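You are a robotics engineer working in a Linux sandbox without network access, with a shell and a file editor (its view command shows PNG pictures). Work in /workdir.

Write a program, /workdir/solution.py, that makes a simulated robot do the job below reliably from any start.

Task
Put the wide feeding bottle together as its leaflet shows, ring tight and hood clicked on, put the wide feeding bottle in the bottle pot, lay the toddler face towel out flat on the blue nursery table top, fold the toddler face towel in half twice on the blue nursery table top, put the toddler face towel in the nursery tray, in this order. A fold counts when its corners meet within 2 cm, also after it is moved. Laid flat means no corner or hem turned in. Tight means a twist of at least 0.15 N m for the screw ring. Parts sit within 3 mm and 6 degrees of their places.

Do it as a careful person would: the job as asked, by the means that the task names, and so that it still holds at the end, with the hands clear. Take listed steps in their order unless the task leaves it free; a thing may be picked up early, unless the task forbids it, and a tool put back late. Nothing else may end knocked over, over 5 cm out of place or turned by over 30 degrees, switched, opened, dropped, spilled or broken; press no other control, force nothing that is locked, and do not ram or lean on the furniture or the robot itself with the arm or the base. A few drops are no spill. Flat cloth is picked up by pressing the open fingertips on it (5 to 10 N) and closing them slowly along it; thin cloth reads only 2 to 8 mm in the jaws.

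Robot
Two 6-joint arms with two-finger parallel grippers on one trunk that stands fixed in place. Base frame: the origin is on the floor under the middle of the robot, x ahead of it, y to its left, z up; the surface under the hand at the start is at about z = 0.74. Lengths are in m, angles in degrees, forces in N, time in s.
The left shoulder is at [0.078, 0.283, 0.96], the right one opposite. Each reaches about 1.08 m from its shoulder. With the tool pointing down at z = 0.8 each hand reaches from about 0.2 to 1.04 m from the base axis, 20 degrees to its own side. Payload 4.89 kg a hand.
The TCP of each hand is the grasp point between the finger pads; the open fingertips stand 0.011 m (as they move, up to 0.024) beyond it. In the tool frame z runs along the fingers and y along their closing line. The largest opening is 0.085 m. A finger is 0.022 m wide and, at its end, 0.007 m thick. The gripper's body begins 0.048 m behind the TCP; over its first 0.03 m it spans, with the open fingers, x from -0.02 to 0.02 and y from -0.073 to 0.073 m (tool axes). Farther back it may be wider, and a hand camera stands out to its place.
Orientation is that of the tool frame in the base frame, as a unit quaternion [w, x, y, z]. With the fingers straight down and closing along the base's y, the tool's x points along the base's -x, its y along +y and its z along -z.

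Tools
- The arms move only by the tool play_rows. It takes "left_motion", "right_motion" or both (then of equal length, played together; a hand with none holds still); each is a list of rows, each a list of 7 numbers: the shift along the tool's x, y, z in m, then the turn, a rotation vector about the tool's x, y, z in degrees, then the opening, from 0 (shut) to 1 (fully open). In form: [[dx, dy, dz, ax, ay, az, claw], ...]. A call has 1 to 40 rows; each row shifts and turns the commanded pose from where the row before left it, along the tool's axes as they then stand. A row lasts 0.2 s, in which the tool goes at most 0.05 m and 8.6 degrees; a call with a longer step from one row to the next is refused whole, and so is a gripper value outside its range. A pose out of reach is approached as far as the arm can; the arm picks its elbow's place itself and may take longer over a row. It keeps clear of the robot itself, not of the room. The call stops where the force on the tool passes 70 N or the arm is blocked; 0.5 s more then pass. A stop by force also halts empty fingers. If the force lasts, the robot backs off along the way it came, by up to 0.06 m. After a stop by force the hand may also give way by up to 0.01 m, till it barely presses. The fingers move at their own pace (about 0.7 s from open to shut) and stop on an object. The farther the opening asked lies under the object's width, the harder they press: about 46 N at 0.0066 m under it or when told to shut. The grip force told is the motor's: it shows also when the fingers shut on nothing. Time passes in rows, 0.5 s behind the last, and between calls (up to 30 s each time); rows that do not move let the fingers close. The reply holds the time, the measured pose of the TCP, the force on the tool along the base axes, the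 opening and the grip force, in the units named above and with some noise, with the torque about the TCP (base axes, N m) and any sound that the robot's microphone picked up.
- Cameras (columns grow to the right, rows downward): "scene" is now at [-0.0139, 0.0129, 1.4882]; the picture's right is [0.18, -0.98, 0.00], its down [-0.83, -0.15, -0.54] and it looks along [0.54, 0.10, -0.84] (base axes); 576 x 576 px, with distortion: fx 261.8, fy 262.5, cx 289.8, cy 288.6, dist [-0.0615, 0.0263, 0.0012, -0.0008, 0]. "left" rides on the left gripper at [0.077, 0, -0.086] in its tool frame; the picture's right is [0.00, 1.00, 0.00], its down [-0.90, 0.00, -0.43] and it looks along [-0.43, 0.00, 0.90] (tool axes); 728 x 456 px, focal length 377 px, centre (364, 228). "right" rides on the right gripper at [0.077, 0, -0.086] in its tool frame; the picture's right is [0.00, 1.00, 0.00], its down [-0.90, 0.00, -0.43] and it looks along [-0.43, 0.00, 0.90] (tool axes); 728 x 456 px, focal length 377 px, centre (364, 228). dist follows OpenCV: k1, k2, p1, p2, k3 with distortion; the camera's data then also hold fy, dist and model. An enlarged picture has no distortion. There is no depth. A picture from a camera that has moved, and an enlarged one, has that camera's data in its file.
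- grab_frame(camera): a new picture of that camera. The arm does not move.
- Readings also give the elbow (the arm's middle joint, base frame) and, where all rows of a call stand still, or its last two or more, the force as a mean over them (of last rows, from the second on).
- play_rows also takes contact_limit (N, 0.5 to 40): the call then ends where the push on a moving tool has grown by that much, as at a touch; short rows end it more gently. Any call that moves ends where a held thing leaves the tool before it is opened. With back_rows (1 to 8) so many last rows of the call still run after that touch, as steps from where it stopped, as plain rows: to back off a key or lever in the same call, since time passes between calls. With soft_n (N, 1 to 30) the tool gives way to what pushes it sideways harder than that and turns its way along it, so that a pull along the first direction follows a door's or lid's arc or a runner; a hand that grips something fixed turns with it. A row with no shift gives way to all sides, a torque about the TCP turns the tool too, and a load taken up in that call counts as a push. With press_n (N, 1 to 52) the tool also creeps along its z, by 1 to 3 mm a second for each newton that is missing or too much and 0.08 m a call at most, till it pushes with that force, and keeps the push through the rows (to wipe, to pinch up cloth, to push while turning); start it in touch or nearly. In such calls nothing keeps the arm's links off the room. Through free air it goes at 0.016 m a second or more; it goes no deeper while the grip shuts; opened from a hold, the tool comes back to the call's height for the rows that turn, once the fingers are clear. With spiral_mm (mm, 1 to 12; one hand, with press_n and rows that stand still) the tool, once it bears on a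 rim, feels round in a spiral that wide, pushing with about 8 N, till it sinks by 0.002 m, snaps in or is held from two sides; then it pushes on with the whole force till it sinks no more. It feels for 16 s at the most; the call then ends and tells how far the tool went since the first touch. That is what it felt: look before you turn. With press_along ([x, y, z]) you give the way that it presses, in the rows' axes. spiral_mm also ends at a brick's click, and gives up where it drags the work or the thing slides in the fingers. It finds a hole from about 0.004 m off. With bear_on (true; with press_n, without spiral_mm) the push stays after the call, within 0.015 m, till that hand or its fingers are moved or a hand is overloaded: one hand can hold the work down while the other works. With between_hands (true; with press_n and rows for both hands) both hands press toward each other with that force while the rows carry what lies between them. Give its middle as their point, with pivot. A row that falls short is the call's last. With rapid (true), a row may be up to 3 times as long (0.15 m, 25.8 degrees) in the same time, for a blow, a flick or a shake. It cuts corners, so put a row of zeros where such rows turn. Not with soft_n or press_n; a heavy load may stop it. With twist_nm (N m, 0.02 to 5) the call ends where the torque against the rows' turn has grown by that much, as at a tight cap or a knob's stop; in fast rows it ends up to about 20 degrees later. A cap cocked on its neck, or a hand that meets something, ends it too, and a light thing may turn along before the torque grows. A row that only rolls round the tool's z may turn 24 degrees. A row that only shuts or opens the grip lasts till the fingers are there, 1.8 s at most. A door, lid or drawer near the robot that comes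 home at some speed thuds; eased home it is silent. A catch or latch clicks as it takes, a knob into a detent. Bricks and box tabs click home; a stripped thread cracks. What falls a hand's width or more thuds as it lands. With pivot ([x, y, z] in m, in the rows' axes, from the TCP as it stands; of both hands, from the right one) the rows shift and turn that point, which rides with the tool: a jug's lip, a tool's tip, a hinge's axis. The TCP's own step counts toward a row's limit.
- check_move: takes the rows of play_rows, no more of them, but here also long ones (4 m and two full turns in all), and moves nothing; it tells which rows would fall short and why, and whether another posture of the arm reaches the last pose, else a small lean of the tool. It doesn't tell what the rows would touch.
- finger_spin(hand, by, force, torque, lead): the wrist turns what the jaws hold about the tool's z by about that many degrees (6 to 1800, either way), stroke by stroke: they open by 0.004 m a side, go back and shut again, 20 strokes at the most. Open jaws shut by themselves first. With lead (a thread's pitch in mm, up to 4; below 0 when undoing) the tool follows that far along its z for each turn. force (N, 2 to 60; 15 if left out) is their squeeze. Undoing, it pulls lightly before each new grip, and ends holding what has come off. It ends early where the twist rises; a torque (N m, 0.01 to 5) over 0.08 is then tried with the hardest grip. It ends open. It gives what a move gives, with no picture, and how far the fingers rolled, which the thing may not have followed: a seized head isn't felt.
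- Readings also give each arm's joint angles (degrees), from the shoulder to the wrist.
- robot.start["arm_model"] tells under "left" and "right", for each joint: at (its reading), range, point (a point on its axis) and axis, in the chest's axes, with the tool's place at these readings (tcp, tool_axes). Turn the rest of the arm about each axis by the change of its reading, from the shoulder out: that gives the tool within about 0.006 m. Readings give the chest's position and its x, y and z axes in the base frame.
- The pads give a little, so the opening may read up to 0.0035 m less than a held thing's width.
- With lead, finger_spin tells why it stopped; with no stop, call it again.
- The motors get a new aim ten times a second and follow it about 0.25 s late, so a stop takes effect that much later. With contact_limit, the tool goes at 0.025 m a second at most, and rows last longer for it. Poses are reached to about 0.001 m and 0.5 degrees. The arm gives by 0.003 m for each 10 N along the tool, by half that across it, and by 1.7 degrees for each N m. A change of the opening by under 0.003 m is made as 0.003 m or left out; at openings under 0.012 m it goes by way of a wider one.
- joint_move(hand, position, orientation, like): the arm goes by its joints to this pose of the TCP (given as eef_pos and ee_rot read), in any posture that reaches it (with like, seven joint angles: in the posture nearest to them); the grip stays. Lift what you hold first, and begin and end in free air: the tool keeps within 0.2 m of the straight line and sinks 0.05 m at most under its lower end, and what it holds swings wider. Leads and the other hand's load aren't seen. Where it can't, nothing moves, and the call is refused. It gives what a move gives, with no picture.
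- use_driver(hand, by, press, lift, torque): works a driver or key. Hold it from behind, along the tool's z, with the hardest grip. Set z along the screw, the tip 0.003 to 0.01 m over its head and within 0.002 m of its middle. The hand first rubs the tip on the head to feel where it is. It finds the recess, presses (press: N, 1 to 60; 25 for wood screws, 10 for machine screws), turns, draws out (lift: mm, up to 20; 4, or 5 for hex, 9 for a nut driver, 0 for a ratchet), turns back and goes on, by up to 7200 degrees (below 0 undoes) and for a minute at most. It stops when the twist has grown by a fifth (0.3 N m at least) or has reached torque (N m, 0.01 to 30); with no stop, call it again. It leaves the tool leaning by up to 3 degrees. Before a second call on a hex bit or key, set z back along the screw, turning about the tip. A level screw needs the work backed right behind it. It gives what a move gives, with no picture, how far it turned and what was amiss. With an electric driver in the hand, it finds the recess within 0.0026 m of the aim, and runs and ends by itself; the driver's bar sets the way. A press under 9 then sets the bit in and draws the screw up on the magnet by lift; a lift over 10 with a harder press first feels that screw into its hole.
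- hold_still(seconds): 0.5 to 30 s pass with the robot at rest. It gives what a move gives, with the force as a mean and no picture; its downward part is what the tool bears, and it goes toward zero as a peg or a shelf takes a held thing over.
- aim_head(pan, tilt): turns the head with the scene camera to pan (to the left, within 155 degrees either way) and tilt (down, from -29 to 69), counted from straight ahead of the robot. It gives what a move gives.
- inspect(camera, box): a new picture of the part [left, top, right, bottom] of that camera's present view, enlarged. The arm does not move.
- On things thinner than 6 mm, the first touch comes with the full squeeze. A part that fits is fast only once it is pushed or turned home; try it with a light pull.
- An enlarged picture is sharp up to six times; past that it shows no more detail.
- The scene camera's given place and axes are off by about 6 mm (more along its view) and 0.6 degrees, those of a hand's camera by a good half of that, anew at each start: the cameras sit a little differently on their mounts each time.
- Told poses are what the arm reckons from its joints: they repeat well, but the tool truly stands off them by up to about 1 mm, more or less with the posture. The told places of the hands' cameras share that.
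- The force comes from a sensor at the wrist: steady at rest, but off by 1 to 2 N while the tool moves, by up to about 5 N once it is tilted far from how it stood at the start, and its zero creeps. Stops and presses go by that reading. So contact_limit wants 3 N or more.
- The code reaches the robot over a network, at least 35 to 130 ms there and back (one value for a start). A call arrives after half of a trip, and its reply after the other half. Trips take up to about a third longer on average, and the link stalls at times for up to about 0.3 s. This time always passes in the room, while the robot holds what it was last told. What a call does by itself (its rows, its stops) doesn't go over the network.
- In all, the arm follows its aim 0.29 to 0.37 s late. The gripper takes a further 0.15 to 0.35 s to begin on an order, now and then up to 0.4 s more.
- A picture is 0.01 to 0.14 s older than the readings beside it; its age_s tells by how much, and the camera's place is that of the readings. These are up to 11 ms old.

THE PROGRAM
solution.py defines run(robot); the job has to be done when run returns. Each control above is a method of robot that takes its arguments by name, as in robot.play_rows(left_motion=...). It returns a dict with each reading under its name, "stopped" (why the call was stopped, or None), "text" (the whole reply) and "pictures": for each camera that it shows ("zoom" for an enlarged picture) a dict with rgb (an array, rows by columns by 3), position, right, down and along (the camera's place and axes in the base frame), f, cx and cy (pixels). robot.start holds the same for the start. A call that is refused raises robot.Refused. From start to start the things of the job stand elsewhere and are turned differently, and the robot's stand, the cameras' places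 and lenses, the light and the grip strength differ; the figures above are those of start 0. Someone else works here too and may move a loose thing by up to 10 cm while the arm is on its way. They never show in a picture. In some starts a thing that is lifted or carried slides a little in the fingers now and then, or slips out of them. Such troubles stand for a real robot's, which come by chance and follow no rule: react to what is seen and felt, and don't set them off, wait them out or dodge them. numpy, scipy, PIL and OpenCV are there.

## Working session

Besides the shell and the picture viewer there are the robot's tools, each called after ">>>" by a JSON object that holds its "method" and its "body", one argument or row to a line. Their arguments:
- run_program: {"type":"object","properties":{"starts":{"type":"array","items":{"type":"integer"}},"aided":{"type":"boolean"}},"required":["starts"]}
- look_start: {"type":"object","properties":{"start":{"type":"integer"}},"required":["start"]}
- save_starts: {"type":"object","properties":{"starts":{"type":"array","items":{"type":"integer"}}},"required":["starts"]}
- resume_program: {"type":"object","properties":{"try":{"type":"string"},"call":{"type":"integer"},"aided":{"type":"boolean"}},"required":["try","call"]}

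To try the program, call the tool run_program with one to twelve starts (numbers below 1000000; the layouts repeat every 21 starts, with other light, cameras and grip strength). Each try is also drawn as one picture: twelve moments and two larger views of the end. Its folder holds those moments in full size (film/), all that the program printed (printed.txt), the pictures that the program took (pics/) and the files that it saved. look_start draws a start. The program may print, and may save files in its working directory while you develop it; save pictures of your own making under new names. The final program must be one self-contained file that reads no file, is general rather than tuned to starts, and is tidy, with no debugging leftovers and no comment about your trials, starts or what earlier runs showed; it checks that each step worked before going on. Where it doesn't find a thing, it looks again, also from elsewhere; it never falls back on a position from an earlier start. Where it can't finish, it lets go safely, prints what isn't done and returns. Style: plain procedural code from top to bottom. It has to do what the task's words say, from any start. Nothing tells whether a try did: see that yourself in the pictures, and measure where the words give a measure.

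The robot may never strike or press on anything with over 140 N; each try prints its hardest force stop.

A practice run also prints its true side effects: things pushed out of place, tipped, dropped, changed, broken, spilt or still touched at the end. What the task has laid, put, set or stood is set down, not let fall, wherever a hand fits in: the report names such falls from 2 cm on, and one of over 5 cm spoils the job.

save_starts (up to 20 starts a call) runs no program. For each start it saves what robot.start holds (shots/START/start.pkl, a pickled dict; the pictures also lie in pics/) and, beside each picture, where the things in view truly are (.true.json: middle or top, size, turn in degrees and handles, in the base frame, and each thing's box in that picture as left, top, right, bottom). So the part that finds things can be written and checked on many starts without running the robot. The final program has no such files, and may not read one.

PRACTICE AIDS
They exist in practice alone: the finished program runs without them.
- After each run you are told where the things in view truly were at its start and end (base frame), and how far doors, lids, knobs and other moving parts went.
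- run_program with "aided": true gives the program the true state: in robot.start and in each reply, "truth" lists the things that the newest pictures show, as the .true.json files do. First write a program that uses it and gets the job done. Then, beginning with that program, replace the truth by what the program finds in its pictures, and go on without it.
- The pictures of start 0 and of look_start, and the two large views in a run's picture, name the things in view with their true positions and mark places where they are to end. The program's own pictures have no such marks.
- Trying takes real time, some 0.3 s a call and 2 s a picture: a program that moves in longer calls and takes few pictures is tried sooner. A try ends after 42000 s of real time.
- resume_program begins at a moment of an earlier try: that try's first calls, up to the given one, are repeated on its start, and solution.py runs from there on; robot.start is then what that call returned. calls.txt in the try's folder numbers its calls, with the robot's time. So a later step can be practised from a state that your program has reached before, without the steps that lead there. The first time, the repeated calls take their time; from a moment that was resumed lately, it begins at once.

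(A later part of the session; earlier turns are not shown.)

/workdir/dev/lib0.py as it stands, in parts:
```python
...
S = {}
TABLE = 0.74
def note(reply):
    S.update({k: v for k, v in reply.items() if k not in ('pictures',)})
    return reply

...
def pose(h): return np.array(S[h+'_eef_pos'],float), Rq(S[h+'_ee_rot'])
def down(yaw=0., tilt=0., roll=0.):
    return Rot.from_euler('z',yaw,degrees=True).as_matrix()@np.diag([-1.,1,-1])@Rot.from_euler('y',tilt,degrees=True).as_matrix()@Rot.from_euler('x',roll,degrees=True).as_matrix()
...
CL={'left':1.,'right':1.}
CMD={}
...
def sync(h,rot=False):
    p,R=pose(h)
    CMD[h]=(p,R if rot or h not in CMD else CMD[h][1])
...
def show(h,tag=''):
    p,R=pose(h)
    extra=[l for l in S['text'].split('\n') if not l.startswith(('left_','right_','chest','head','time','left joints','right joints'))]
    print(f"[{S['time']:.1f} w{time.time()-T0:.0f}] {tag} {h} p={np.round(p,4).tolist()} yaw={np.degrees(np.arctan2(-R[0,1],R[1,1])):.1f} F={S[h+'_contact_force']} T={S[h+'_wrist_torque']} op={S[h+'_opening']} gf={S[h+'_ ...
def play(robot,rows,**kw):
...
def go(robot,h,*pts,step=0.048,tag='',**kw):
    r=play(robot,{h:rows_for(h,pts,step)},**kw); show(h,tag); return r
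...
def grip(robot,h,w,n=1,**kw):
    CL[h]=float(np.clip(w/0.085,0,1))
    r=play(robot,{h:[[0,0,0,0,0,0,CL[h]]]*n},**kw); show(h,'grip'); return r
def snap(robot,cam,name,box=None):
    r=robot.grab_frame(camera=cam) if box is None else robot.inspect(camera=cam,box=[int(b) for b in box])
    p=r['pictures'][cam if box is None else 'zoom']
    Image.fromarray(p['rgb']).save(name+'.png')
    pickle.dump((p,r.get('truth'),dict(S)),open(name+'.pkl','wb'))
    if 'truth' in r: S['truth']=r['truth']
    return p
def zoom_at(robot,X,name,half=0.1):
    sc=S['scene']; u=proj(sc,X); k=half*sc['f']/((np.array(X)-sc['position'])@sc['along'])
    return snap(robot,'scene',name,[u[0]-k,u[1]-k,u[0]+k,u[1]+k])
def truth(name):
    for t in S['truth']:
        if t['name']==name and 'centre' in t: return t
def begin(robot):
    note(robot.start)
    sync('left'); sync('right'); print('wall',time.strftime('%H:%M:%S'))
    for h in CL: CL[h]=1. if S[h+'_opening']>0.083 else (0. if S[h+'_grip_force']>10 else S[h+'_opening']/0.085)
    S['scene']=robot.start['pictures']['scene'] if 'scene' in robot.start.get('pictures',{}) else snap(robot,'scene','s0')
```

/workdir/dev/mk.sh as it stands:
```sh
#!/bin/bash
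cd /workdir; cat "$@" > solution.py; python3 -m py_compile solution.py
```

>>> {"method": "run_program", "body": {
  "starts": [0,6,12],
  "aided": true
}}

```text
start 0: the program ran to its end; ended at 58 s after 37 calls; force stops 0; side effects: feed ring is still touched; picture: runs/005_start0/film.png
truly, at the start (base frame, m): wide feeding bottle middle [0.593, -0.027, 0.792], turned 84.0 degrees; grip sleeve middle [0.658, 0.096, 0.756], turned 127.0 degrees; air vent middle [0.541, 0.263, 0.75], turned -76.0 degrees; amber teat middle [0.475, 0.199, 0.76], turned 114.0 degrees; screw ring middle [0.519, 0.11, 0.751], turned -159.0 degrees; teat hood middle [0.421, -0.03, 0.766], turned 76.0 degrees; bottle pot top [0.368, -0.138, 0.744], turned -108.0 degrees; toddler face towel middle [0.53, 0.475, 0.767], its own corners [[0.61, 0.503, 0.776], [0.62, 0.433, 0.747], [0.601, 0.451, 0.76], [0.464, 0.573, 0.747]], 26% lying open; blue nursery table top top [0.655, 0.15, 0.74], turned -90.0 degrees; nursery tray top [0.592, -0.212, 0.744], turned -98.0 degrees; nursery tray middle [0.592, -0.212, 0.757], turned -98.0 degrees; bottle pot middle [0.368, -0.138, 0.77], turned -108.0 degrees; bottle leaflet middle [0.854, 0.161, 0.873], turned -97.0 degrees; small towel basket middle [0.531, 0.512, 0.762], turned -113.0 degrees
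truly, at the end (base frame, m): wide feeding bottle middle [0.593, -0.023, 0.793], turned 83.0 degrees; grip sleeve middle [0.593, -0.024, 0.767], turned 127.0 degrees; air vent middle [0.593, -0.023, 0.844], turned -77.0 degrees; amber teat middle [0.593, -0.023, 0.87], turned 109.0 degrees; screw ring middle [0.593, -0.023, 0.851], turned -160.0 degrees; teat hood middle [0.421, -0.03, 0.766], turned 76.0 degrees; bottle pot top [0.368, -0.138, 0.744], turned -108.0 degrees; toddler face towel middle [0.53, 0.475, 0.767], its own corners [[0.61, 0.503, 0.776], [0.62, 0.433, 0.747], [0.601, 0.451, 0.76], [0.464, 0.573, 0.747]], 26% lying open; blue nursery table top top [0.655, 0.15, 0.74], turned -90.0 degrees; nursery tray top [0.592, -0.212, 0.744], turned -98.0 degrees; nursery tray middle [0.592, -0.212, 0.757], turned -98.0 degrees; bottle pot middle [0.368, -0.138, 0.77], turned -108.0 degrees; small towel basket middle [0.531, 0.512, 0.762], turned -113.0 degrees; bottle leaflet middle [0.854, 0.161, 0.873], turned -97.0 degrees
.7, 0.6, 1.0] T=[-0.07, 0.11, 0.01] op=0.06 gf=0.0  []
[36.4 w161] grip right p=[0.4748, 0.1992, 0.7664] yaw=0.2 F=[0.0, -1.2, 5.1] T=[-0.08, 0.03, 0.0] op=0.0236 gf=2.6  []
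[39.5 w186]  right p=[0.5934, -0.0243, 0.92] yaw=0.2 F=[-0.2, 1.0, 0.6] T=[-0.16, -0.04, 0.01] op=0.0236 gf=2.7  []
[40.5 w193]  right p=[0.593, -0.0237, 0.89] yaw=0.2 F=[0.5, 0.1, 0.8] T=[-0.02, 0.07, 0.01] op=0.0236 gf=2.5  []
[42.4 w206]  right p=[0.5928, -0.0241, 0.8794] yaw=0.2 F=[0.8, 0.4, 1.8] T=[-0.07, 0.12, 0.0] op=0.0236 gf=2.5 STOP ["stopped in row 6 (right hand): the force on the tool changed by as much as was asked; the commanded pose now lies on the row's line, as far along as t"]
TRUE [('wide feeding bottle', [0.593, -0.024, 0.792], 0, 83.0), ('grip sleeve', [0.593, -0.024, 0.767], 0, 126.0), ('air vent', [0.594, -0.024, 0.843], 0, -76.0), ('amber teat', [0.593, -0.023, 0.873], 1, 113.0)]
[44.3 w218] grip right p=[0.5928, -0.0241, 0.8795] yaw=0.2 F=[0.9, 0.2, 1.2] T=[-0.02, 0.13, 0.0] op=0.0552 gf=0.1  []
TRUE [('wide feeding bottle', [0.593, -0.024, 0.792], 0, 83.0), ('grip sleeve', [0.593, -0.024, 0.767], 0, 126.0), ('air vent', [0.593, -0.024, 0.843], 0, -76.0), ('amber teat', [0.593, -0.024, 0.87], 0, 113.0)]
[47.8 w229]  right p=[0.5186, 0.1103, 0.7611] yaw=0.2 F=[0.1, 0.6, 0.6] T=[-0.09, 0.03, -0.01] op=0.0704 gf=0.1  []
[50.1 w238] grip right p=[0.5185, 0.1103, 0.7611] yaw=0.2 F=[0.4, 0.4, 0.6] T=[-0.06, 0.06, -0.01] op=0.0496 gf=46.0  []
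[52.9 w251]  right p=[0.5929, -0.0244, 0.9408] yaw=0.2 F=[0.3, 0.4, 0.7] T=[-0.08, 0.06, 0.0] op=0.0496 gf=45.4  []
TRUE [('wide feeding bottle', [0.593, -0.024, 0.792], 0, 83.0), ('grip sleeve', [0.593, -0.024, 0.767], 0, 126.0), ('air vent', [0.593, -0.024, 0.843], 0, -76.0), ('amber teat', [0.593, -0.024, 0.87], 0, 113.0), ('screw ring', [0.593, -0.024, 0.931], 0, -160.0)]
[54.2 w259]  right p=[0.5931, -0.0238, 0.9213] yaw=0.2 F=[0.9, 1.0, 1.1] T=[-0.14, 0.13, -0.01] op=0.0496 gf=45.8  []
[58.3 w277]  right p=[0.593, -0.0239, 0.8608] yaw=0.2 F=[-0.2, 0.1, 1.7] T=[-0.04, 0.0, 0.0] op=0.0496 gf=45.6 STOP ["stopped in row 17 (right hand): the force on the tool changed by as much as was asked; the commanded pose now lies on the row's line, as far along as "]
TRUE [('wide feeding bottle', [0.593, -0.023, 0.793], 0, 83.0), ('grip sleeve', [0.593, -0.024, 0.767], 0, 127.0), ('air vent', [0.593, -0.023, 0.844], 0, -77.0), ('amber teat', [0.593, -0.023, 0.87], 0, 109.0), ('screw ring', [0.593, -0.023, 0.851], 0, -160.0)]
wall 17:59:45

start 6: the program ran to its end; ended at 54 s after 37 calls; force stops 0; side effects: feed ring is still touched; picture: runs/005_start6/film.png
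truly, at the start (base frame, m): wide feeding bottle middle [0.609, 0.069, 0.792], turned 103.0 degrees; grip sleeve middle [0.435, 0.153, 0.756], turned -90.0 degrees; air vent middle [0.571, 0.185, 0.75], turned 9.0 degrees; amber teat middle [0.512, -0.062, 0.76], turned -162.0 degrees; screw ring middle [0.354, 0.049, 0.751], turned -8.0 degrees; teat hood middle [0.494, 0.069, 0.766], turned 174.0 degrees; bottle pot top [0.369, -0.248, 0.744], turned -110.0 degrees; toddler face towel middle [0.529, 0.426, 0.767], its own corners [[0.611, 0.455, 0.776], [0.62, 0.383, 0.747], [0.602, 0.406, 0.762], [0.461, 0.524, 0.747]], 26% lying open; blue nursery table top top [0.655, 0.1, 0.74], turned -90.0 degrees; nursery tray top [0.583, -0.267, 0.744], turned -88.0 degrees; nursery tray middle [0.583, -0.267, 0.757], turned -88.0 degrees; small towel basket middle [0.539, 0.457, 0.762], turned -93.0 degrees; bottle pot middle [0.369, -0.248, 0.77], turned -110.0 degrees; bottle leaflet middle [0.848, 0.052, 0.873], turned -83.0 degrees
truly, at the end (base frame, m): wide feeding bottle middle [0.609, 0.068, 0.792], turned 104.0 degrees; grip sleeve middle [0.485, 0.129, 0.756], turned -90.0 degrees; air vent middle [0.609, 0.069, 0.843], turned 11.0 degrees; amber teat middle [0.608, 0.068, 0.87], turned -165.0 degrees; screw ring middle [0.609, 0.068, 0.861], turned -8.0 degrees; teat hood middle [0.494, 0.069, 0.766], turned 174.0 degrees; bottle pot top [0.369, -0.248, 0.744], turned -110.0 degrees; toddler face towel middle [0.529, 0.426, 0.767], its own corners [[0.611, 0.455, 0.776], [0.62, 0.383, 0.747], [0.602, 0.406, 0.762], [0.461, 0.524, 0.747]], 26% lying open; blue nursery table top top [0.655, 0.1, 0.74], turned -90.0 degrees; nursery tray top [0.583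, -0.267, 0.744], turned -88.0 degrees; bottle leaflet middle [0.848, 0.052, 0.873], turned -83.0 degrees; small towel basket middle [0.539, 0.457, 0.762], turned -93.0 degrees; nursery tray middle [0.583, -0.267, 0.757], turned -88.0 degrees; bottle pot middle [0.369, -0.248, 0.77], turned -110.0 degrees
8, 0.0] op=0.0548 gf=0.0  []
TRUE [('wide feeding bottle', [0.609, 0.068, 0.792], 0, 104.0), ('air vent', [0.609, 0.068, 0.843], 0, 11.0)]
[30.4 w132]  right p=[0.5121, -0.0626, 0.7637] yaw=-0.1 F=[0.0, -0.5, 0.6] T=[0.08, -0.01, 0.01] op=0.06 gf=0.0  []
[32.6 w143] grip right p=[0.5122, -0.0624, 0.7642] yaw=-0.0 F=[-0.7, -0.3, 0.5] T=[0.0, -0.09, 0.0] op=0.0264 gf=16.5  []
[36.0 w164]  right p=[0.6095, 0.0667, 0.92] yaw=-0.0 F=[-0.4, -0.3, 0.1] T=[0.05, -0.06, -0.01] op=0.0264 gf=16.3  []
[37.6 w172]  right p=[0.6092, 0.0676, 0.8899] yaw=-0.0 F=[-0.5, -0.4, -0.1] T=[0.06, -0.08, 0.0] op=0.0264 gf=16.9  []
[39.5 w185]  right p=[0.6091, 0.0678, 0.8778] yaw=-0.0 F=[-0.1, -0.7, 0.6] T=[0.08, -0.04, 0.02] op=0.0264 gf=16.2 STOP ["stopped in row 7 (right hand): the force on the tool changed by as much as was asked; the commanded pose now lies on the row's line, as far along as t"]
TRUE [('wide feeding bottle', [0.609, 0.068, 0.792], 0, 104.0), ('air vent', [0.609, 0.068, 0.843], 0, 11.0), ('amber teat', [0.609, 0.067, 0.873], 1, -164.0)]
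[41.0 w195] grip right p=[0.609, 0.0679, 0.8777] yaw=-0.0 F=[-0.2, -0.3, 0.3] T=[0.05, -0.03, 0.01] op=0.0556 gf=0.0  []
TRUE [('wide feeding bottle', [0.609, 0.068, 0.792], 0, 104.0), ('air vent', [0.609, 0.069, 0.843], 0, 11.0), ('amber teat', [0.609, 0.069, 0.87], 0, -165.0)]
[44.6 w208]  right p=[0.354, 0.0488, 0.7602] yaw=-0.0 F=[-0.5, -0.2, 0.3] T=[0.03, -0.08, 0.01] op=0.0708 gf=0.1  []
[46.5 w216] grip right p=[0.3543, 0.0489, 0.7614] yaw=-0.0 F=[-0.2, -1.0, 3.3] T=[0.03, 0.0, 0.01] op=0.05 gf=38.1  []
[49.5 w231]  right p=[0.6096, 0.0684, 0.9394] yaw=-0.0 F=[-0.1, -0.6, -0.7] T=[0.08, -0.04, 0.0] op=0.05 gf=38.0  []
TRUE [('wide feeding bottle', [0.609, 0.068, 0.792], 0, 104.0), ('air vent', [0.609, 0.069, 0.843], 0, 11.0), ('amber teat', [0.609, 0.069, 0.87], 0, -165.0), ('screw ring', [0.609, 0.068, 0.929], 0, -8.0)]
[50.5 w237]  right p=[0.6091, 0.0685, 0.9197] yaw=0.0 F=[-0.4, 0.1, 0.3] T=[-0.01, -0.07, 0.0] op=0.05 gf=38.2  []
[53.9 w251]  right p=[0.6094, 0.0687, 0.8706] yaw=-0.0 F=[-0.4, -0.1, -0.1] T=[0.01, -0.04, -0.01] op=0.05 gf=38.1 STOP ["stopped in row 14 (right hand): the force on the tool changed by as much as was asked; the commanded pose now lies on the row's line, as far along as "]
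TRUE [('wide feeding bottle', [0.609, 0.068, 0.792], 0, 104.0), ('air vent', [0.609, 0.069, 0.843], 0, 11.0), ('amber teat', [0.608, 0.068, 0.87], 0, -165.0), ('screw ring', [0.609, 0.068, 0.861], 1, -8.0)]
wall 17:59:26

start 12: the program ran to its end; ended at 54 s after 37 calls; force stops 0; side effects: feed ring is still touched; picture: runs/005_start12/film.png
truly, at the start (base frame, m): wide feeding bottle middle [0.637, 0.082, 0.792], turned 146.0 degrees; grip sleeve middle [0.377, 0.135, 0.756], turned -151.0 degrees; air vent middle [0.541, 0.054, 0.75], turned -79.0 degrees; amber teat middle [0.489, 0.176, 0.76], turned 0.0 degrees; screw ring middle [0.597, -0.063, 0.751], turned -86.0 degrees; teat hood middle [0.438, 0.039, 0.766], turned 151.0 degrees; toddler face towel middle [0.529, 0.371, 0.765], its own corners [[0.61, 0.403, 0.776], [0.62, 0.332, 0.748], [0.601, 0.355, 0.759], [0.465, 0.446, 0.782]], 28% lying open; blue nursery table top top [0.655, 0.05, 0.74], turned -90.0 degrees; nursery tray top [0.635, -0.308, 0.744], turned -68.0 degrees; nursery tray middle [0.635, -0.308, 0.757], turned -68.0 degrees; bottle pot middle [0.408, -0.268, 0.77], turned -104.0 degrees; bottle leaflet middle [0.858, 0.074, 0.873], turned -78.0 degrees; small towel basket middle [0.53, 0.356, 0.762], turned -77.0 degrees
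truly, at the end (base frame, m): wide feeding bottle middle [0.637, 0.082, 0.792], turned 146.0 degrees; grip sleeve middle [0.378, 0.186, 0.756], turned -153.0 degrees; air vent middle [0.636, 0.081, 0.843], turned -78.0 degrees; amber teat middle [0.636, 0.081, 0.87], turned 0.0 degrees; screw ring middle [0.637, 0.082, 0.861], turned -86.0 degrees; teat hood middle [0.438, 0.039, 0.766], turned 151.0 degrees; toddler face towel middle [0.529, 0.371, 0.765], its own corners [[0.61, 0.403, 0.776], [0.62, 0.332, 0.748], [0.601, 0.355, 0.759], [0.465, 0.446, 0.782]], 28% lying open; blue nursery table top top [0.655, 0.05, 0.74], turned -90.0 degrees; bottle leaflet middle [0.858, 0.074, 0.873], turned -78.0 degrees; small towel basket middle [0.53, 0.356, 0.762], turned -77.0 degrees; nursery tray middle [0.635, -0.308, 0.757], turned -68.0 degrees; bottle pot middle [0.408, -0.268, 0.77], turned -104.0 degrees
.2, -0.2] T=[-0.03, 0.15, 0.01] op=0.0547 gf=0.0  []
TRUE [('wide feeding bottle', [0.637, 0.082, 0.792], 0, 146.0), ('air vent', [0.637, 0.081, 0.843], 0, -79.0)]
[33.7 w148]  right p=[0.489, 0.1749, 0.7635] yaw=-0.1 F=[0.8, -0.1, 0.6] T=[0.0, 0.11, 0.02] op=0.0599 gf=0.1  []
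[35.0 w155] grip right p=[0.4893, 0.175, 0.7656] yaw=-0.1 F=[0.5, -1.4, 4.9] T=[0.12, 0.14, 0.01] op=0.0239 gf=3.4  []
[37.5 w171]  right p=[0.6372, 0.0807, 0.9197] yaw=-0.0 F=[0.8, 0.1, -0.4] T=[-0.02, 0.11, 0.02] op=0.0236 gf=2.3  []
[38.4 w176]  right p=[0.6368, 0.0806, 0.8895] yaw=-0.1 F=[0.2, 0.1, 0.1] T=[-0.04, 0.01, 0.01] op=0.0236 gf=2.4  []
[40.2 w188]  right p=[0.6367, 0.0809, 0.8781] yaw=-0.1 F=[0.5, -0.8, 0.1] T=[0.1, 0.07, 0.02] op=0.0236 gf=2.5 STOP ["stopped in row 7 (right hand): the force on the tool changed by as much as was asked; the commanded pose now lies on the row's line, as far along as t"]
TRUE [('wide feeding bottle', [0.637, 0.082, 0.792], 0, 146.0), ('air vent', [0.636, 0.081, 0.843], 0, -79.0), ('amber teat', [0.636, 0.081, 0.872], 1, 0.0)]
[42.0 w200] grip right p=[0.6367, 0.081, 0.8783] yaw=-0.1 F=[0.4, -0.6, 0.1] T=[0.08, 0.05, 0.01] op=0.0556 gf=0.0  []
TRUE [('wide feeding bottle', [0.637, 0.082, 0.792], 0, 146.0), ('air vent', [0.636, 0.081, 0.843], 0, -79.0), ('amber teat', [0.636, 0.081, 0.87], 0, 0.0)]
[45.2 w211]  right p=[0.5972, -0.0632, 0.7618] yaw=0.0 F=[0.1, -0.1, -0.5] T=[0.01, 0.01, 0.02] op=0.0704 gf=0.1  []
[47.1 w219] grip right p=[0.5973, -0.0632, 0.7618] yaw=0.0 F=[0.4, -0.2, 1.9] T=[0.0, 0.08, 0.03] op=0.0504 gf=39.8  []
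[49.8 w233]  right p=[0.6372, 0.0824, 0.9401] yaw=0.0 F=[0.2, -0.2, -0.2] T=[0.02, 0.03, 0.01] op=0.0504 gf=39.6  []
TRUE [('wide feeding bottle', [0.637, 0.082, 0.792], 0, 146.0), ('air vent', [0.636, 0.081, 0.843], 0, -79.0), ('amber teat', [0.636, 0.081, 0.87], 0, 0.0), ('screw ring', [0.637, 0.082, 0.93], 0, -86.0)]
[50.9 w239]  right p=[0.6371, 0.0825, 0.9202] yaw=0.0 F=[1.4, -0.3, 0.0] T=[0.03, 0.19, 0.01] op=0.0504 gf=39.9  []
[54.3 w254]  right p=[0.637, 0.082, 0.8717] yaw=0.0 F=[0.3, 0.3, 0.7] T=[-0.05, 0.07, 0.01] op=0.0504 gf=40.2 STOP ["stopped in row 14 (right hand): the force on the tool changed by as much as was asked; the commanded pose now lies on the row's line, as far along as "]
TRUE [('wide feeding bottle', [0.637, 0.082, 0.792], 0, 146.0), ('air vent', [0.636, 0.081, 0.843], 0, -78.0), ('amber teat', [0.636, 0.081, 0.87], 0, 0.0), ('screw ring', [0.637, 0.082, 0.861], 0, -86.0)]
wall 17:59:23
```

```bash
cd /workdir; ls runs; grep wall runs/00[5-7]*/printed.txt; cut -c1-250 runs/005_start0/printed.txt
```

```text
003_start0
004_start0
005_start0
005_start12
005_start6
runs/005_start0/printed.txt:wall 17:55:06
runs/005_start0/printed.txt:wall 17:59:45
runs/005_start12/printed.txt:wall 17:55:06
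runs/005_start12/printed.txt:wall 17:59:23
runs/005_start6/printed.txt:wall 17:55:13
runs/005_start6/printed.txt:wall 17:59:26
wall 17:55:06
[1.8 w6]  left p=[0.4994, 0.4997, 1.0498] yaw=-0.0 F=[0.4, -0.3, 0.2] T=[0.06, 0.06, 0.0] op=0.0852 gf=0.0  []
[1.8 w6]  right p=[0.5919, -0.0263, 0.9201] yaw=-0.1 F=[0.5, -0.4, 0.4] T=[0.06, 0.07, -0.01] op=0.0852 gf=0.0  []
[4.4 w14]  right p=[0.657, 0.0966, 0.7784] yaw=0.2 F=[-0.3, 0.2, 0.7] T=[-0.04, -0.04, 0.0] op=0.0804 gf=0.0  []
[5.8 w20] grip right p=[0.6573, 0.0967, 0.7784] yaw=0.2 F=[-0.1, 0.0, 0.4] T=[-0.02, -0.02, 0.0] op=0.0576 gf=1.4  []
[8.3 w33]  right p=[0.5918, -0.0267, 0.9199] yaw=0.2 F=[0.6, 1.7, 1.1] T=[-0.24, 0.1, -0.01] op=0.0572 gf=0.1  []
TRUE [('wide feeding bottle', [0.593, -0.027, 0.793], 0, 84.0), ('grip sleeve', [0.592, -0.027, 0.768], 0, 127.0)]
[9.8 w40]  right p=[0.5923, -0.0268, 0.8654] yaw=0.2 F=[0.8, -0.7, 1.2] T=[0.09, 0.12, 0.0] op=0.0572 gf=0.0  []
[13.6 w55]  right p=[0.5925, -0.0271, 0.8009] yaw=0.1 F=[0.0, -0.2, 0.3] T=[-0.01, 0.02, -0.01] op=0.066 gf=0.2 STOP ["stopped in row 16 (right hand): the force on the tool changed by as much as was asked; the commanded pose now lies on the row's lin
TRUE [('wide feeding bottle', [0.593, -0.026, 0.792], 0, 84.0), ('grip sleeve', [0.592, -0.026, 0.767], 0, 127.0)]
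[16.4 w69] grip right p=[0.5926, -0.0265, 0.8022] yaw=0.2 F=[-0.5, -0.3, -0.1] T=[0.05, -0.07, 0.01] op=0.0756 gf=0.1  []
TRUE [('wide feeding bottle', [0.593, -0.025, 0.792], 0, 84.0), ('grip sleeve', [0.592, -0.025, 0.767], 0, 127.0)]
[20.7 w84]  right p=[0.5402, 0.2631, 0.7721] yaw=0.2 F=[0.6, 0.2, 0.9] T=[-0.02, 0.09, 0.0] op=0.0608 gf=0.1  []
[22.4 w92] grip right p=[0.5403, 0.263, 0.7723] yaw=0.2 F=[0.8, -0.2, 1.1] T=[0.04, 0.12, 0.0] op=0.0356 gf=45.5  []
[25.7 w110]  right p=[0.5925, -0.0246, 0.9199] yaw=0.2 F=[0.6, 0.1, 0.9] T=[-0.03, 0.09, 0.01] op=0.0356 gf=45.6  []
[26.7 w115]  right p=[0.5922, -0.0248, 0.8851] yaw=0.2 F=[1.1, 0.8, 0.4] T=[-0.11, 0.15, 0.0] op=0.0356 gf=45.6  []
[29.1 w128]  right p=[0.5925, -0.0249, 0.8673] yaw=0.2 F=[-0.3, -0.1, 1.0] T=[0.01, 0.01, 0.0] op=0.0356 gf=46.5 STOP ["stopped in row 9 (right hand): the force on the tool changed by as much as was asked; the commanded pose now lies on the row's lin
TRUE [('wide feeding bottle', [0.593, -0.024, 0.793], 0, 83.0), ('grip sleeve', [0.593, -0.024, 0.767], 0, 126.0), ('air vent', [0.594, -0.024, 0.845], 0, -76.0)]
[30.8 w138] grip right p=[0.5925, -0.0249, 0.8673] yaw=0.2 F=[-0.2, 0.0, 0.6] T=[0.0, -0.03, 0.0] op=0.0548 gf=0.0  []
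TRUE [('wide feeding bottle', [0.593, -0.024, 0.792], 0, 83.0), ('grip sleeve', [0.593, -0.024, 0.767], 0, 126.0), ('air vent', [0.594, -0.024, 0.843], 0, -76.0)]
[34.8 w153]  right p=[0.4744, 0.1992, 0.7643] yaw=0.2 F=[0.7, 0.6, 1.0] T=[-0.07, 0.11, 0.01] op=0.06 gf=0.0  []
[36.4 w161] grip right p=[0.4748, 0.1992, 0.7664] yaw=0.2 F=[0.0, -1.2, 5.1] T=[-0.08, 0.03, 0.0] op=0.0236 gf=2.6  []
[39.5 w186]  right p=[0.5934, -0.0243, 0.92] yaw=0.2 F=[-0.2, 1.0, 0.6] T=[-0.16, -0.04, 0.01] op=0.0236 gf=2.7  []
[40.5 w193]  right p=[0.593, -0.0237, 0.89] yaw=0.2 F=[0.5, 0.1, 0.8] T=[-0.02, 0.07, 0.01] op=0.0236 gf=2.5  []
[42.4 w206]  right p=[0.5928, -0.0241, 0.8794] yaw=0.2 F=[0.8, 0.4, 1.8] T=[-0.07, 0.12, 0.0] op=0.0236 gf=2.5 STOP ["stopped in row 6 (right hand): the force on the tool changed by as much as was asked; the commanded pose now lies on the row's line,
TRUE [('wide feeding bottle', [0.593, -0.024, 0.792], 0, 83.0), ('grip sleeve', [0.593, -0.024, 0.767], 0, 126.0), ('air vent', [0.594, -0.024, 0.843], 0, -76.0), ('amber teat', [0.593, -0.023, 0.873], 1, 113.0)]
[44.3 w218] grip right p=[0.5928, -0.0241, 0.8795] yaw=0.2 F=[0.9, 0.2, 1.2] T=[-0.02, 0.13, 0.0] op=0.0552 gf=0.1  []
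TRUE [('wide feeding bottle', [0.593, -0.024, 0.792], 0, 83.0), ('grip sleeve', [0.593, -0.024, 0.767], 0, 126.0), ('air vent', [0.593, -0.024, 0.843], 0, -76.0), ('amber teat', [0.593, -0.024, 0.87], 0, 113.0)]
[47.8 w229]  right p=[0.5186, 0.1103, 0.7611] yaw=0.2 F=[0.1, 0.6, 0.6] T=[-0.09, 0.03, -0.01] op=0.0704 gf=0.1  []
[50.1 w238] grip right p=[0.5185, 0.1103, 0.7611] yaw=0.2 F=[0.4, 0.4, 0.6] T=[-0.06, 0.06, -0.01] op=0.0496 gf=46.0  []
[52.9 w251]  right p=[0.5929, -0.0244, 0.9408] yaw=0.2 F=[0.3, 0.4, 0.7] T=[-0.08, 0.06, 0.0] op=0.0496 gf=45.4  []
TRUE [('wide feeding bottle', [0.593, -0.024, 0.792], 0, 83.0), ('grip sleeve', [0.593, -0.024, 0.767], 0, 126.0), ('air vent', [0.593, -0.024, 0.843], 0, -76.0), ('amber teat', [0.593, -0.024, 0.87], 0, 113.0), ('screw ring', [0.593, -0.024, 0.931],
[54.2 w259]  right p=[0.5931, -0.0238, 0.9213] yaw=0.2 F=[0.9, 1.0, 1.1] T=[-0.14, 0.13, -0.01] op=0.0496 gf=45.8  []
[58.3 w277]  right p=[0.593, -0.0239, 0.8608] yaw=0.2 F=[-0.2, 0.1, 1.7] T=[-0.04, 0.0, 0.0] op=0.0496 gf=45.6 STOP ["stopped in row 17 (right hand): the force on the tool changed by as much as was asked; the commanded pose now lies on the row's line
TRUE [('wide feeding bottle', [0.593, -0.023, 0.793], 0, 83.0), ('grip sleeve', [0.593, -0.024, 0.767], 0, 127.0), ('air vent', [0.593, -0.023, 0.844], 0, -77.0), ('amber teat', [0.593, -0.023, 0.87], 0, 109.0), ('screw ring', [0.593, -0.023, 0.851],
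wall 17:59:45
```

```bash
cd /workdir; head -8 runs/005_start6/printed.txt | cut -c1-200; head -8 runs/005_start12/printed.txt | cut -c1-200; tail -3 runs/005_start0/calls.txt
python3 - <<'E'
s=open('dev/lib0.py').read()
s=s.replace("S = {}\n","S = {}\ndef print(*a):\n    with open('log.txt','a') as f: f.write(' '.join(str(x) for x in a)+'\\n')\n",1)
s=s.replace("[e[:150] for e in extra]","[e[:300].replace('; the commanded pose now lies on the row','|').split('|')[0] for e in extra]")
s=s.replace("{'STOP' if","{S.get(h+'_mean force','') if h+'_mean force' in S['text'] else ''} {'STOP' if")
open('dev/lib0.py','w').write(s)
E
cat > dev/e2.py <<'E'
def run(robot):
    begin(robot)
    h='right'
    N=['wide feeding bottle','grip sleeve','air vent','amber teat','screw ring','teat hood','bottle pot']
    B=pose(h)[0][:2].copy()
    def rep(name):
        zoom_at(robot,[*B,0.83],name,0.1)
        print('TRUE',[ (t['name'][-6:],t['centre'],t['tilt'],t['yaw']) for t in S['truth'] if t['name'] in N and 'centre' in t and np.linalg.norm(np.array(t['centre'][:2])-B)<0.05])
    def roll(a,step=8,**kw):
        n=int(np.ceil(abs(a)/step))
        r=note(robot.play_rows(right_motion=[[0,0,0,0,0,a/n,CL[h]]]*n,**kw)); sync(h,True); show(h,f'roll {a} {kw}'); return r
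    grip(robot,h,0.065)
    rep('r0')
    roll(-120,24)
    grip(robot,h,0)
    grip(robot,h,0,n=4,press_n=20)
    rep('r1')
    for k in range(3):
        for i in range(4):
            r=roll(60,press_n=20,twist_nm=0.25)
            rep(f'r{k}{i}')
            if r['stopped']: break
        if r['stopped']: break
        grip(robot,h,0.065); roll(-240,24); grip(robot,h,0)
    for i in range(3):
        r=roll(6,3,press_n=30)
        rep(f'm{i}')
    grip(robot,h,0.065)
    rep('rel')
    c=np.array(truth('teat hood')['centre'][:2]); B=np.array(truth('screw ring')['centre'][:2])
    go(robot,h,([*B,0.93],None),([*c,0.93],down(),0.07),([*c,TABLE+0.035],None))
    grip(robot,h,0)
    snap(robot,h,'hood_held')
    go(robot,h,([*c,0.96],None),([*B,0.96],None),([*B,0.93],None))
    go(robot,h,([*B,0.87],None),step=0.004,contact_limit=5)
    rep('hood0')
    for f in (10,20,30,40):
        grip(robot,h,0,n=6,press_n=f)
        rep(f'hood{f}')
    go(robot,h,(CMD[h][0]+[0,0,0.03],None),step=0.01)
    rep('lifted')
E
dev/mk.sh dev/lib0.py dev/e2.py
```

```text
wall 17:55:13
[2.0 w7]  left p=[0.4991, 0.5003, 1.0494] yaw=-0.0 F=[0.5, -0.4, -1.1] T=[0.08, 0.08, 0.01] op=0.0852 gf=0.1  []
[2.0 w7]  right p=[0.6092, 0.0695, 0.9195] yaw=-0.0 F=[-0.2, -0.5, -0.3] T=[0.08, -0.04, 0.01] op=0.0852 gf=0.2  []
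[4.8 w17]  right p=[0.4348, 0.1534, 0.7777] yaw=-0.0 F=[-0.3, -0.3, -0.3] T=[0.04, -0.03, 0.0] op=0.0804 gf=0.2  []
[6.3 w23] grip right p=[0.4351, 0.1524, 0.7776] yaw=-0.0 F=[-0.1, -0.3, 0.8] T=[0.05, 0.01, -0.01] op=0.0568 gf=1.4  []
[8.7 w37]  right p=[0.6091, 0.0691, 0.9201] yaw=-0.0 F=[-0.5, 0.0, 0.4] T=[0.01, -0.07, -0.02] op=0.0564 gf=0.1  ['heard: thud']
TRUE [('wide feeding bottle', [0.609, 0.069, 0.792], 0, 103.0)]
[10.0 w43]  right p=[0.6088, 0.0689, 0.8645] yaw=-0.0 F=[0.2, -0.1, 0.1] T=[0.01, 0.02, 0.01] op=0.0564 gf=0.0  []
wall 17:55:06
[2.9 w9]  left p=[0.4998, 0.4999, 1.05] yaw=-0.0 F=[-0.4, -0.5, -0.4] T=[0.06, -0.06, 0.01] op=0.0851 gf=0.0  []
[2.9 w9]  right p=[0.6382, 0.0816, 0.9201] yaw=-0.0 F=[0.7, 0.3, -0.2] T=[-0.05, 0.1, 0.01] op=0.0851 gf=0.0  []
[6.8 w23]  right p=[0.3775, 0.1354, 0.7777] yaw=-0.1 F=[1.1, -0.6, -0.3] T=[0.08, 0.14, 0.02] op=0.0805 gf=0.1  []
[8.1 w29] grip right p=[0.3775, 0.1354, 0.7777] yaw=-0.1 F=[1.1, -0.3, -0.3] T=[0.06, 0.15, 0.02] op=0.0563 gf=0.2  []
[10.8 w40]  right p=[0.6374, 0.0818, 0.9193] yaw=-0.0 F=[0.8, -0.3, 0.0] T=[0.04, 0.12, 0.02] op=0.0563 gf=0.1  []
TRUE [('wide feeding bottle', [0.637, 0.082, 0.792], 0, 146.0)]
[12.1 w46]  right p=[0.6367, 0.0826, 0.8651] yaw=-0.0 F=[0.8, 0.0, 0.1] T=[0.0, 0.12, 0.02] op=0.0563 gf=0.0  []
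35 54.2 s play_rows
36 58.3 s play_rows
37 58.4 s inspect
```

>>> {"method": "resume_program", "body": {
  "try": "005_start0",
  "call": 37,
  "aided": true
}}

```text
start 0: the program ran to its end; ended at 155 s after 64 calls; force stops 0; side effects: feed hood is still touched; picture: runs/006_start0/film.png
truly, at the start (base frame, m): wide feeding bottle middle [0.593, -0.027, 0.792], turned 84.0 degrees; grip sleeve middle [0.658, 0.096, 0.756], turned 127.0 degrees; air vent middle [0.541, 0.263, 0.75], turned -76.0 degrees; amber teat middle [0.475, 0.199, 0.76], turned 114.0 degrees; screw ring middle [0.519, 0.11, 0.751], turned -159.0 degrees; teat hood middle [0.421, -0.03, 0.766], turned 76.0 degrees; bottle pot top [0.368, -0.138, 0.744], turned -108.0 degrees; toddler face towel middle [0.53, 0.475, 0.767], its own corners [[0.61, 0.503, 0.776], [0.62, 0.433, 0.747], [0.601, 0.451, 0.76], [0.464, 0.573, 0.747]], 26% lying open; blue nursery table top top [0.655, 0.15, 0.74], turned -90.0 degrees; nursery tray top [0.592, -0.212, 0.744], turned -98.0 degrees; nursery tray middle [0.592, -0.212, 0.757], turned -98.0 degrees; bottle pot middle [0.368, -0.138, 0.77], turned -108.0 degrees; bottle leaflet middle [0.854, 0.161, 0.873], turned -97.0 degrees; small towel basket middle [0.531, 0.512, 0.762], turned -113.0 degrees
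truly, at the end (base frame, m): wide feeding bottle middle [0.594, -0.022, 0.803], turned 133.0 degrees; grip sleeve middle [0.594, -0.023, 0.778], turned 175.0 degrees; air vent middle [0.595, -0.022, 0.854], turned -10.0 degrees; screw ring middle [0.595, -0.022, 0.856], turned -65.0 degrees; teat hood middle [0.595, -0.022, 0.882], turned 77.0 degrees; bottle pot top [0.368, -0.138, 0.744], turned -108.0 degrees; toddler face towel middle [0.53, 0.475, 0.767], its own corners [[0.61, 0.503, 0.776], [0.62, 0.433, 0.747], [0.601, 0.451, 0.76], [0.464, 0.573, 0.747]], 26% lying open; blue nursery table top top [0.655, 0.15, 0.74], turned -90.0 degrees; nursery tray top [0.592, -0.212, 0.744], turned -98.0 degrees; nursery tray middle [0.592, -0.212, 0.757], turned -98.0 degrees; bottle pot middle [0.368, -0.138, 0.77], turned -108.0 degrees; small towel basket middle [0.531, 0.512, 0.762], turned -113.0 degrees; bottle leaflet middle [0.854, 0.161, 0.873], turned -97.0 degrees
```

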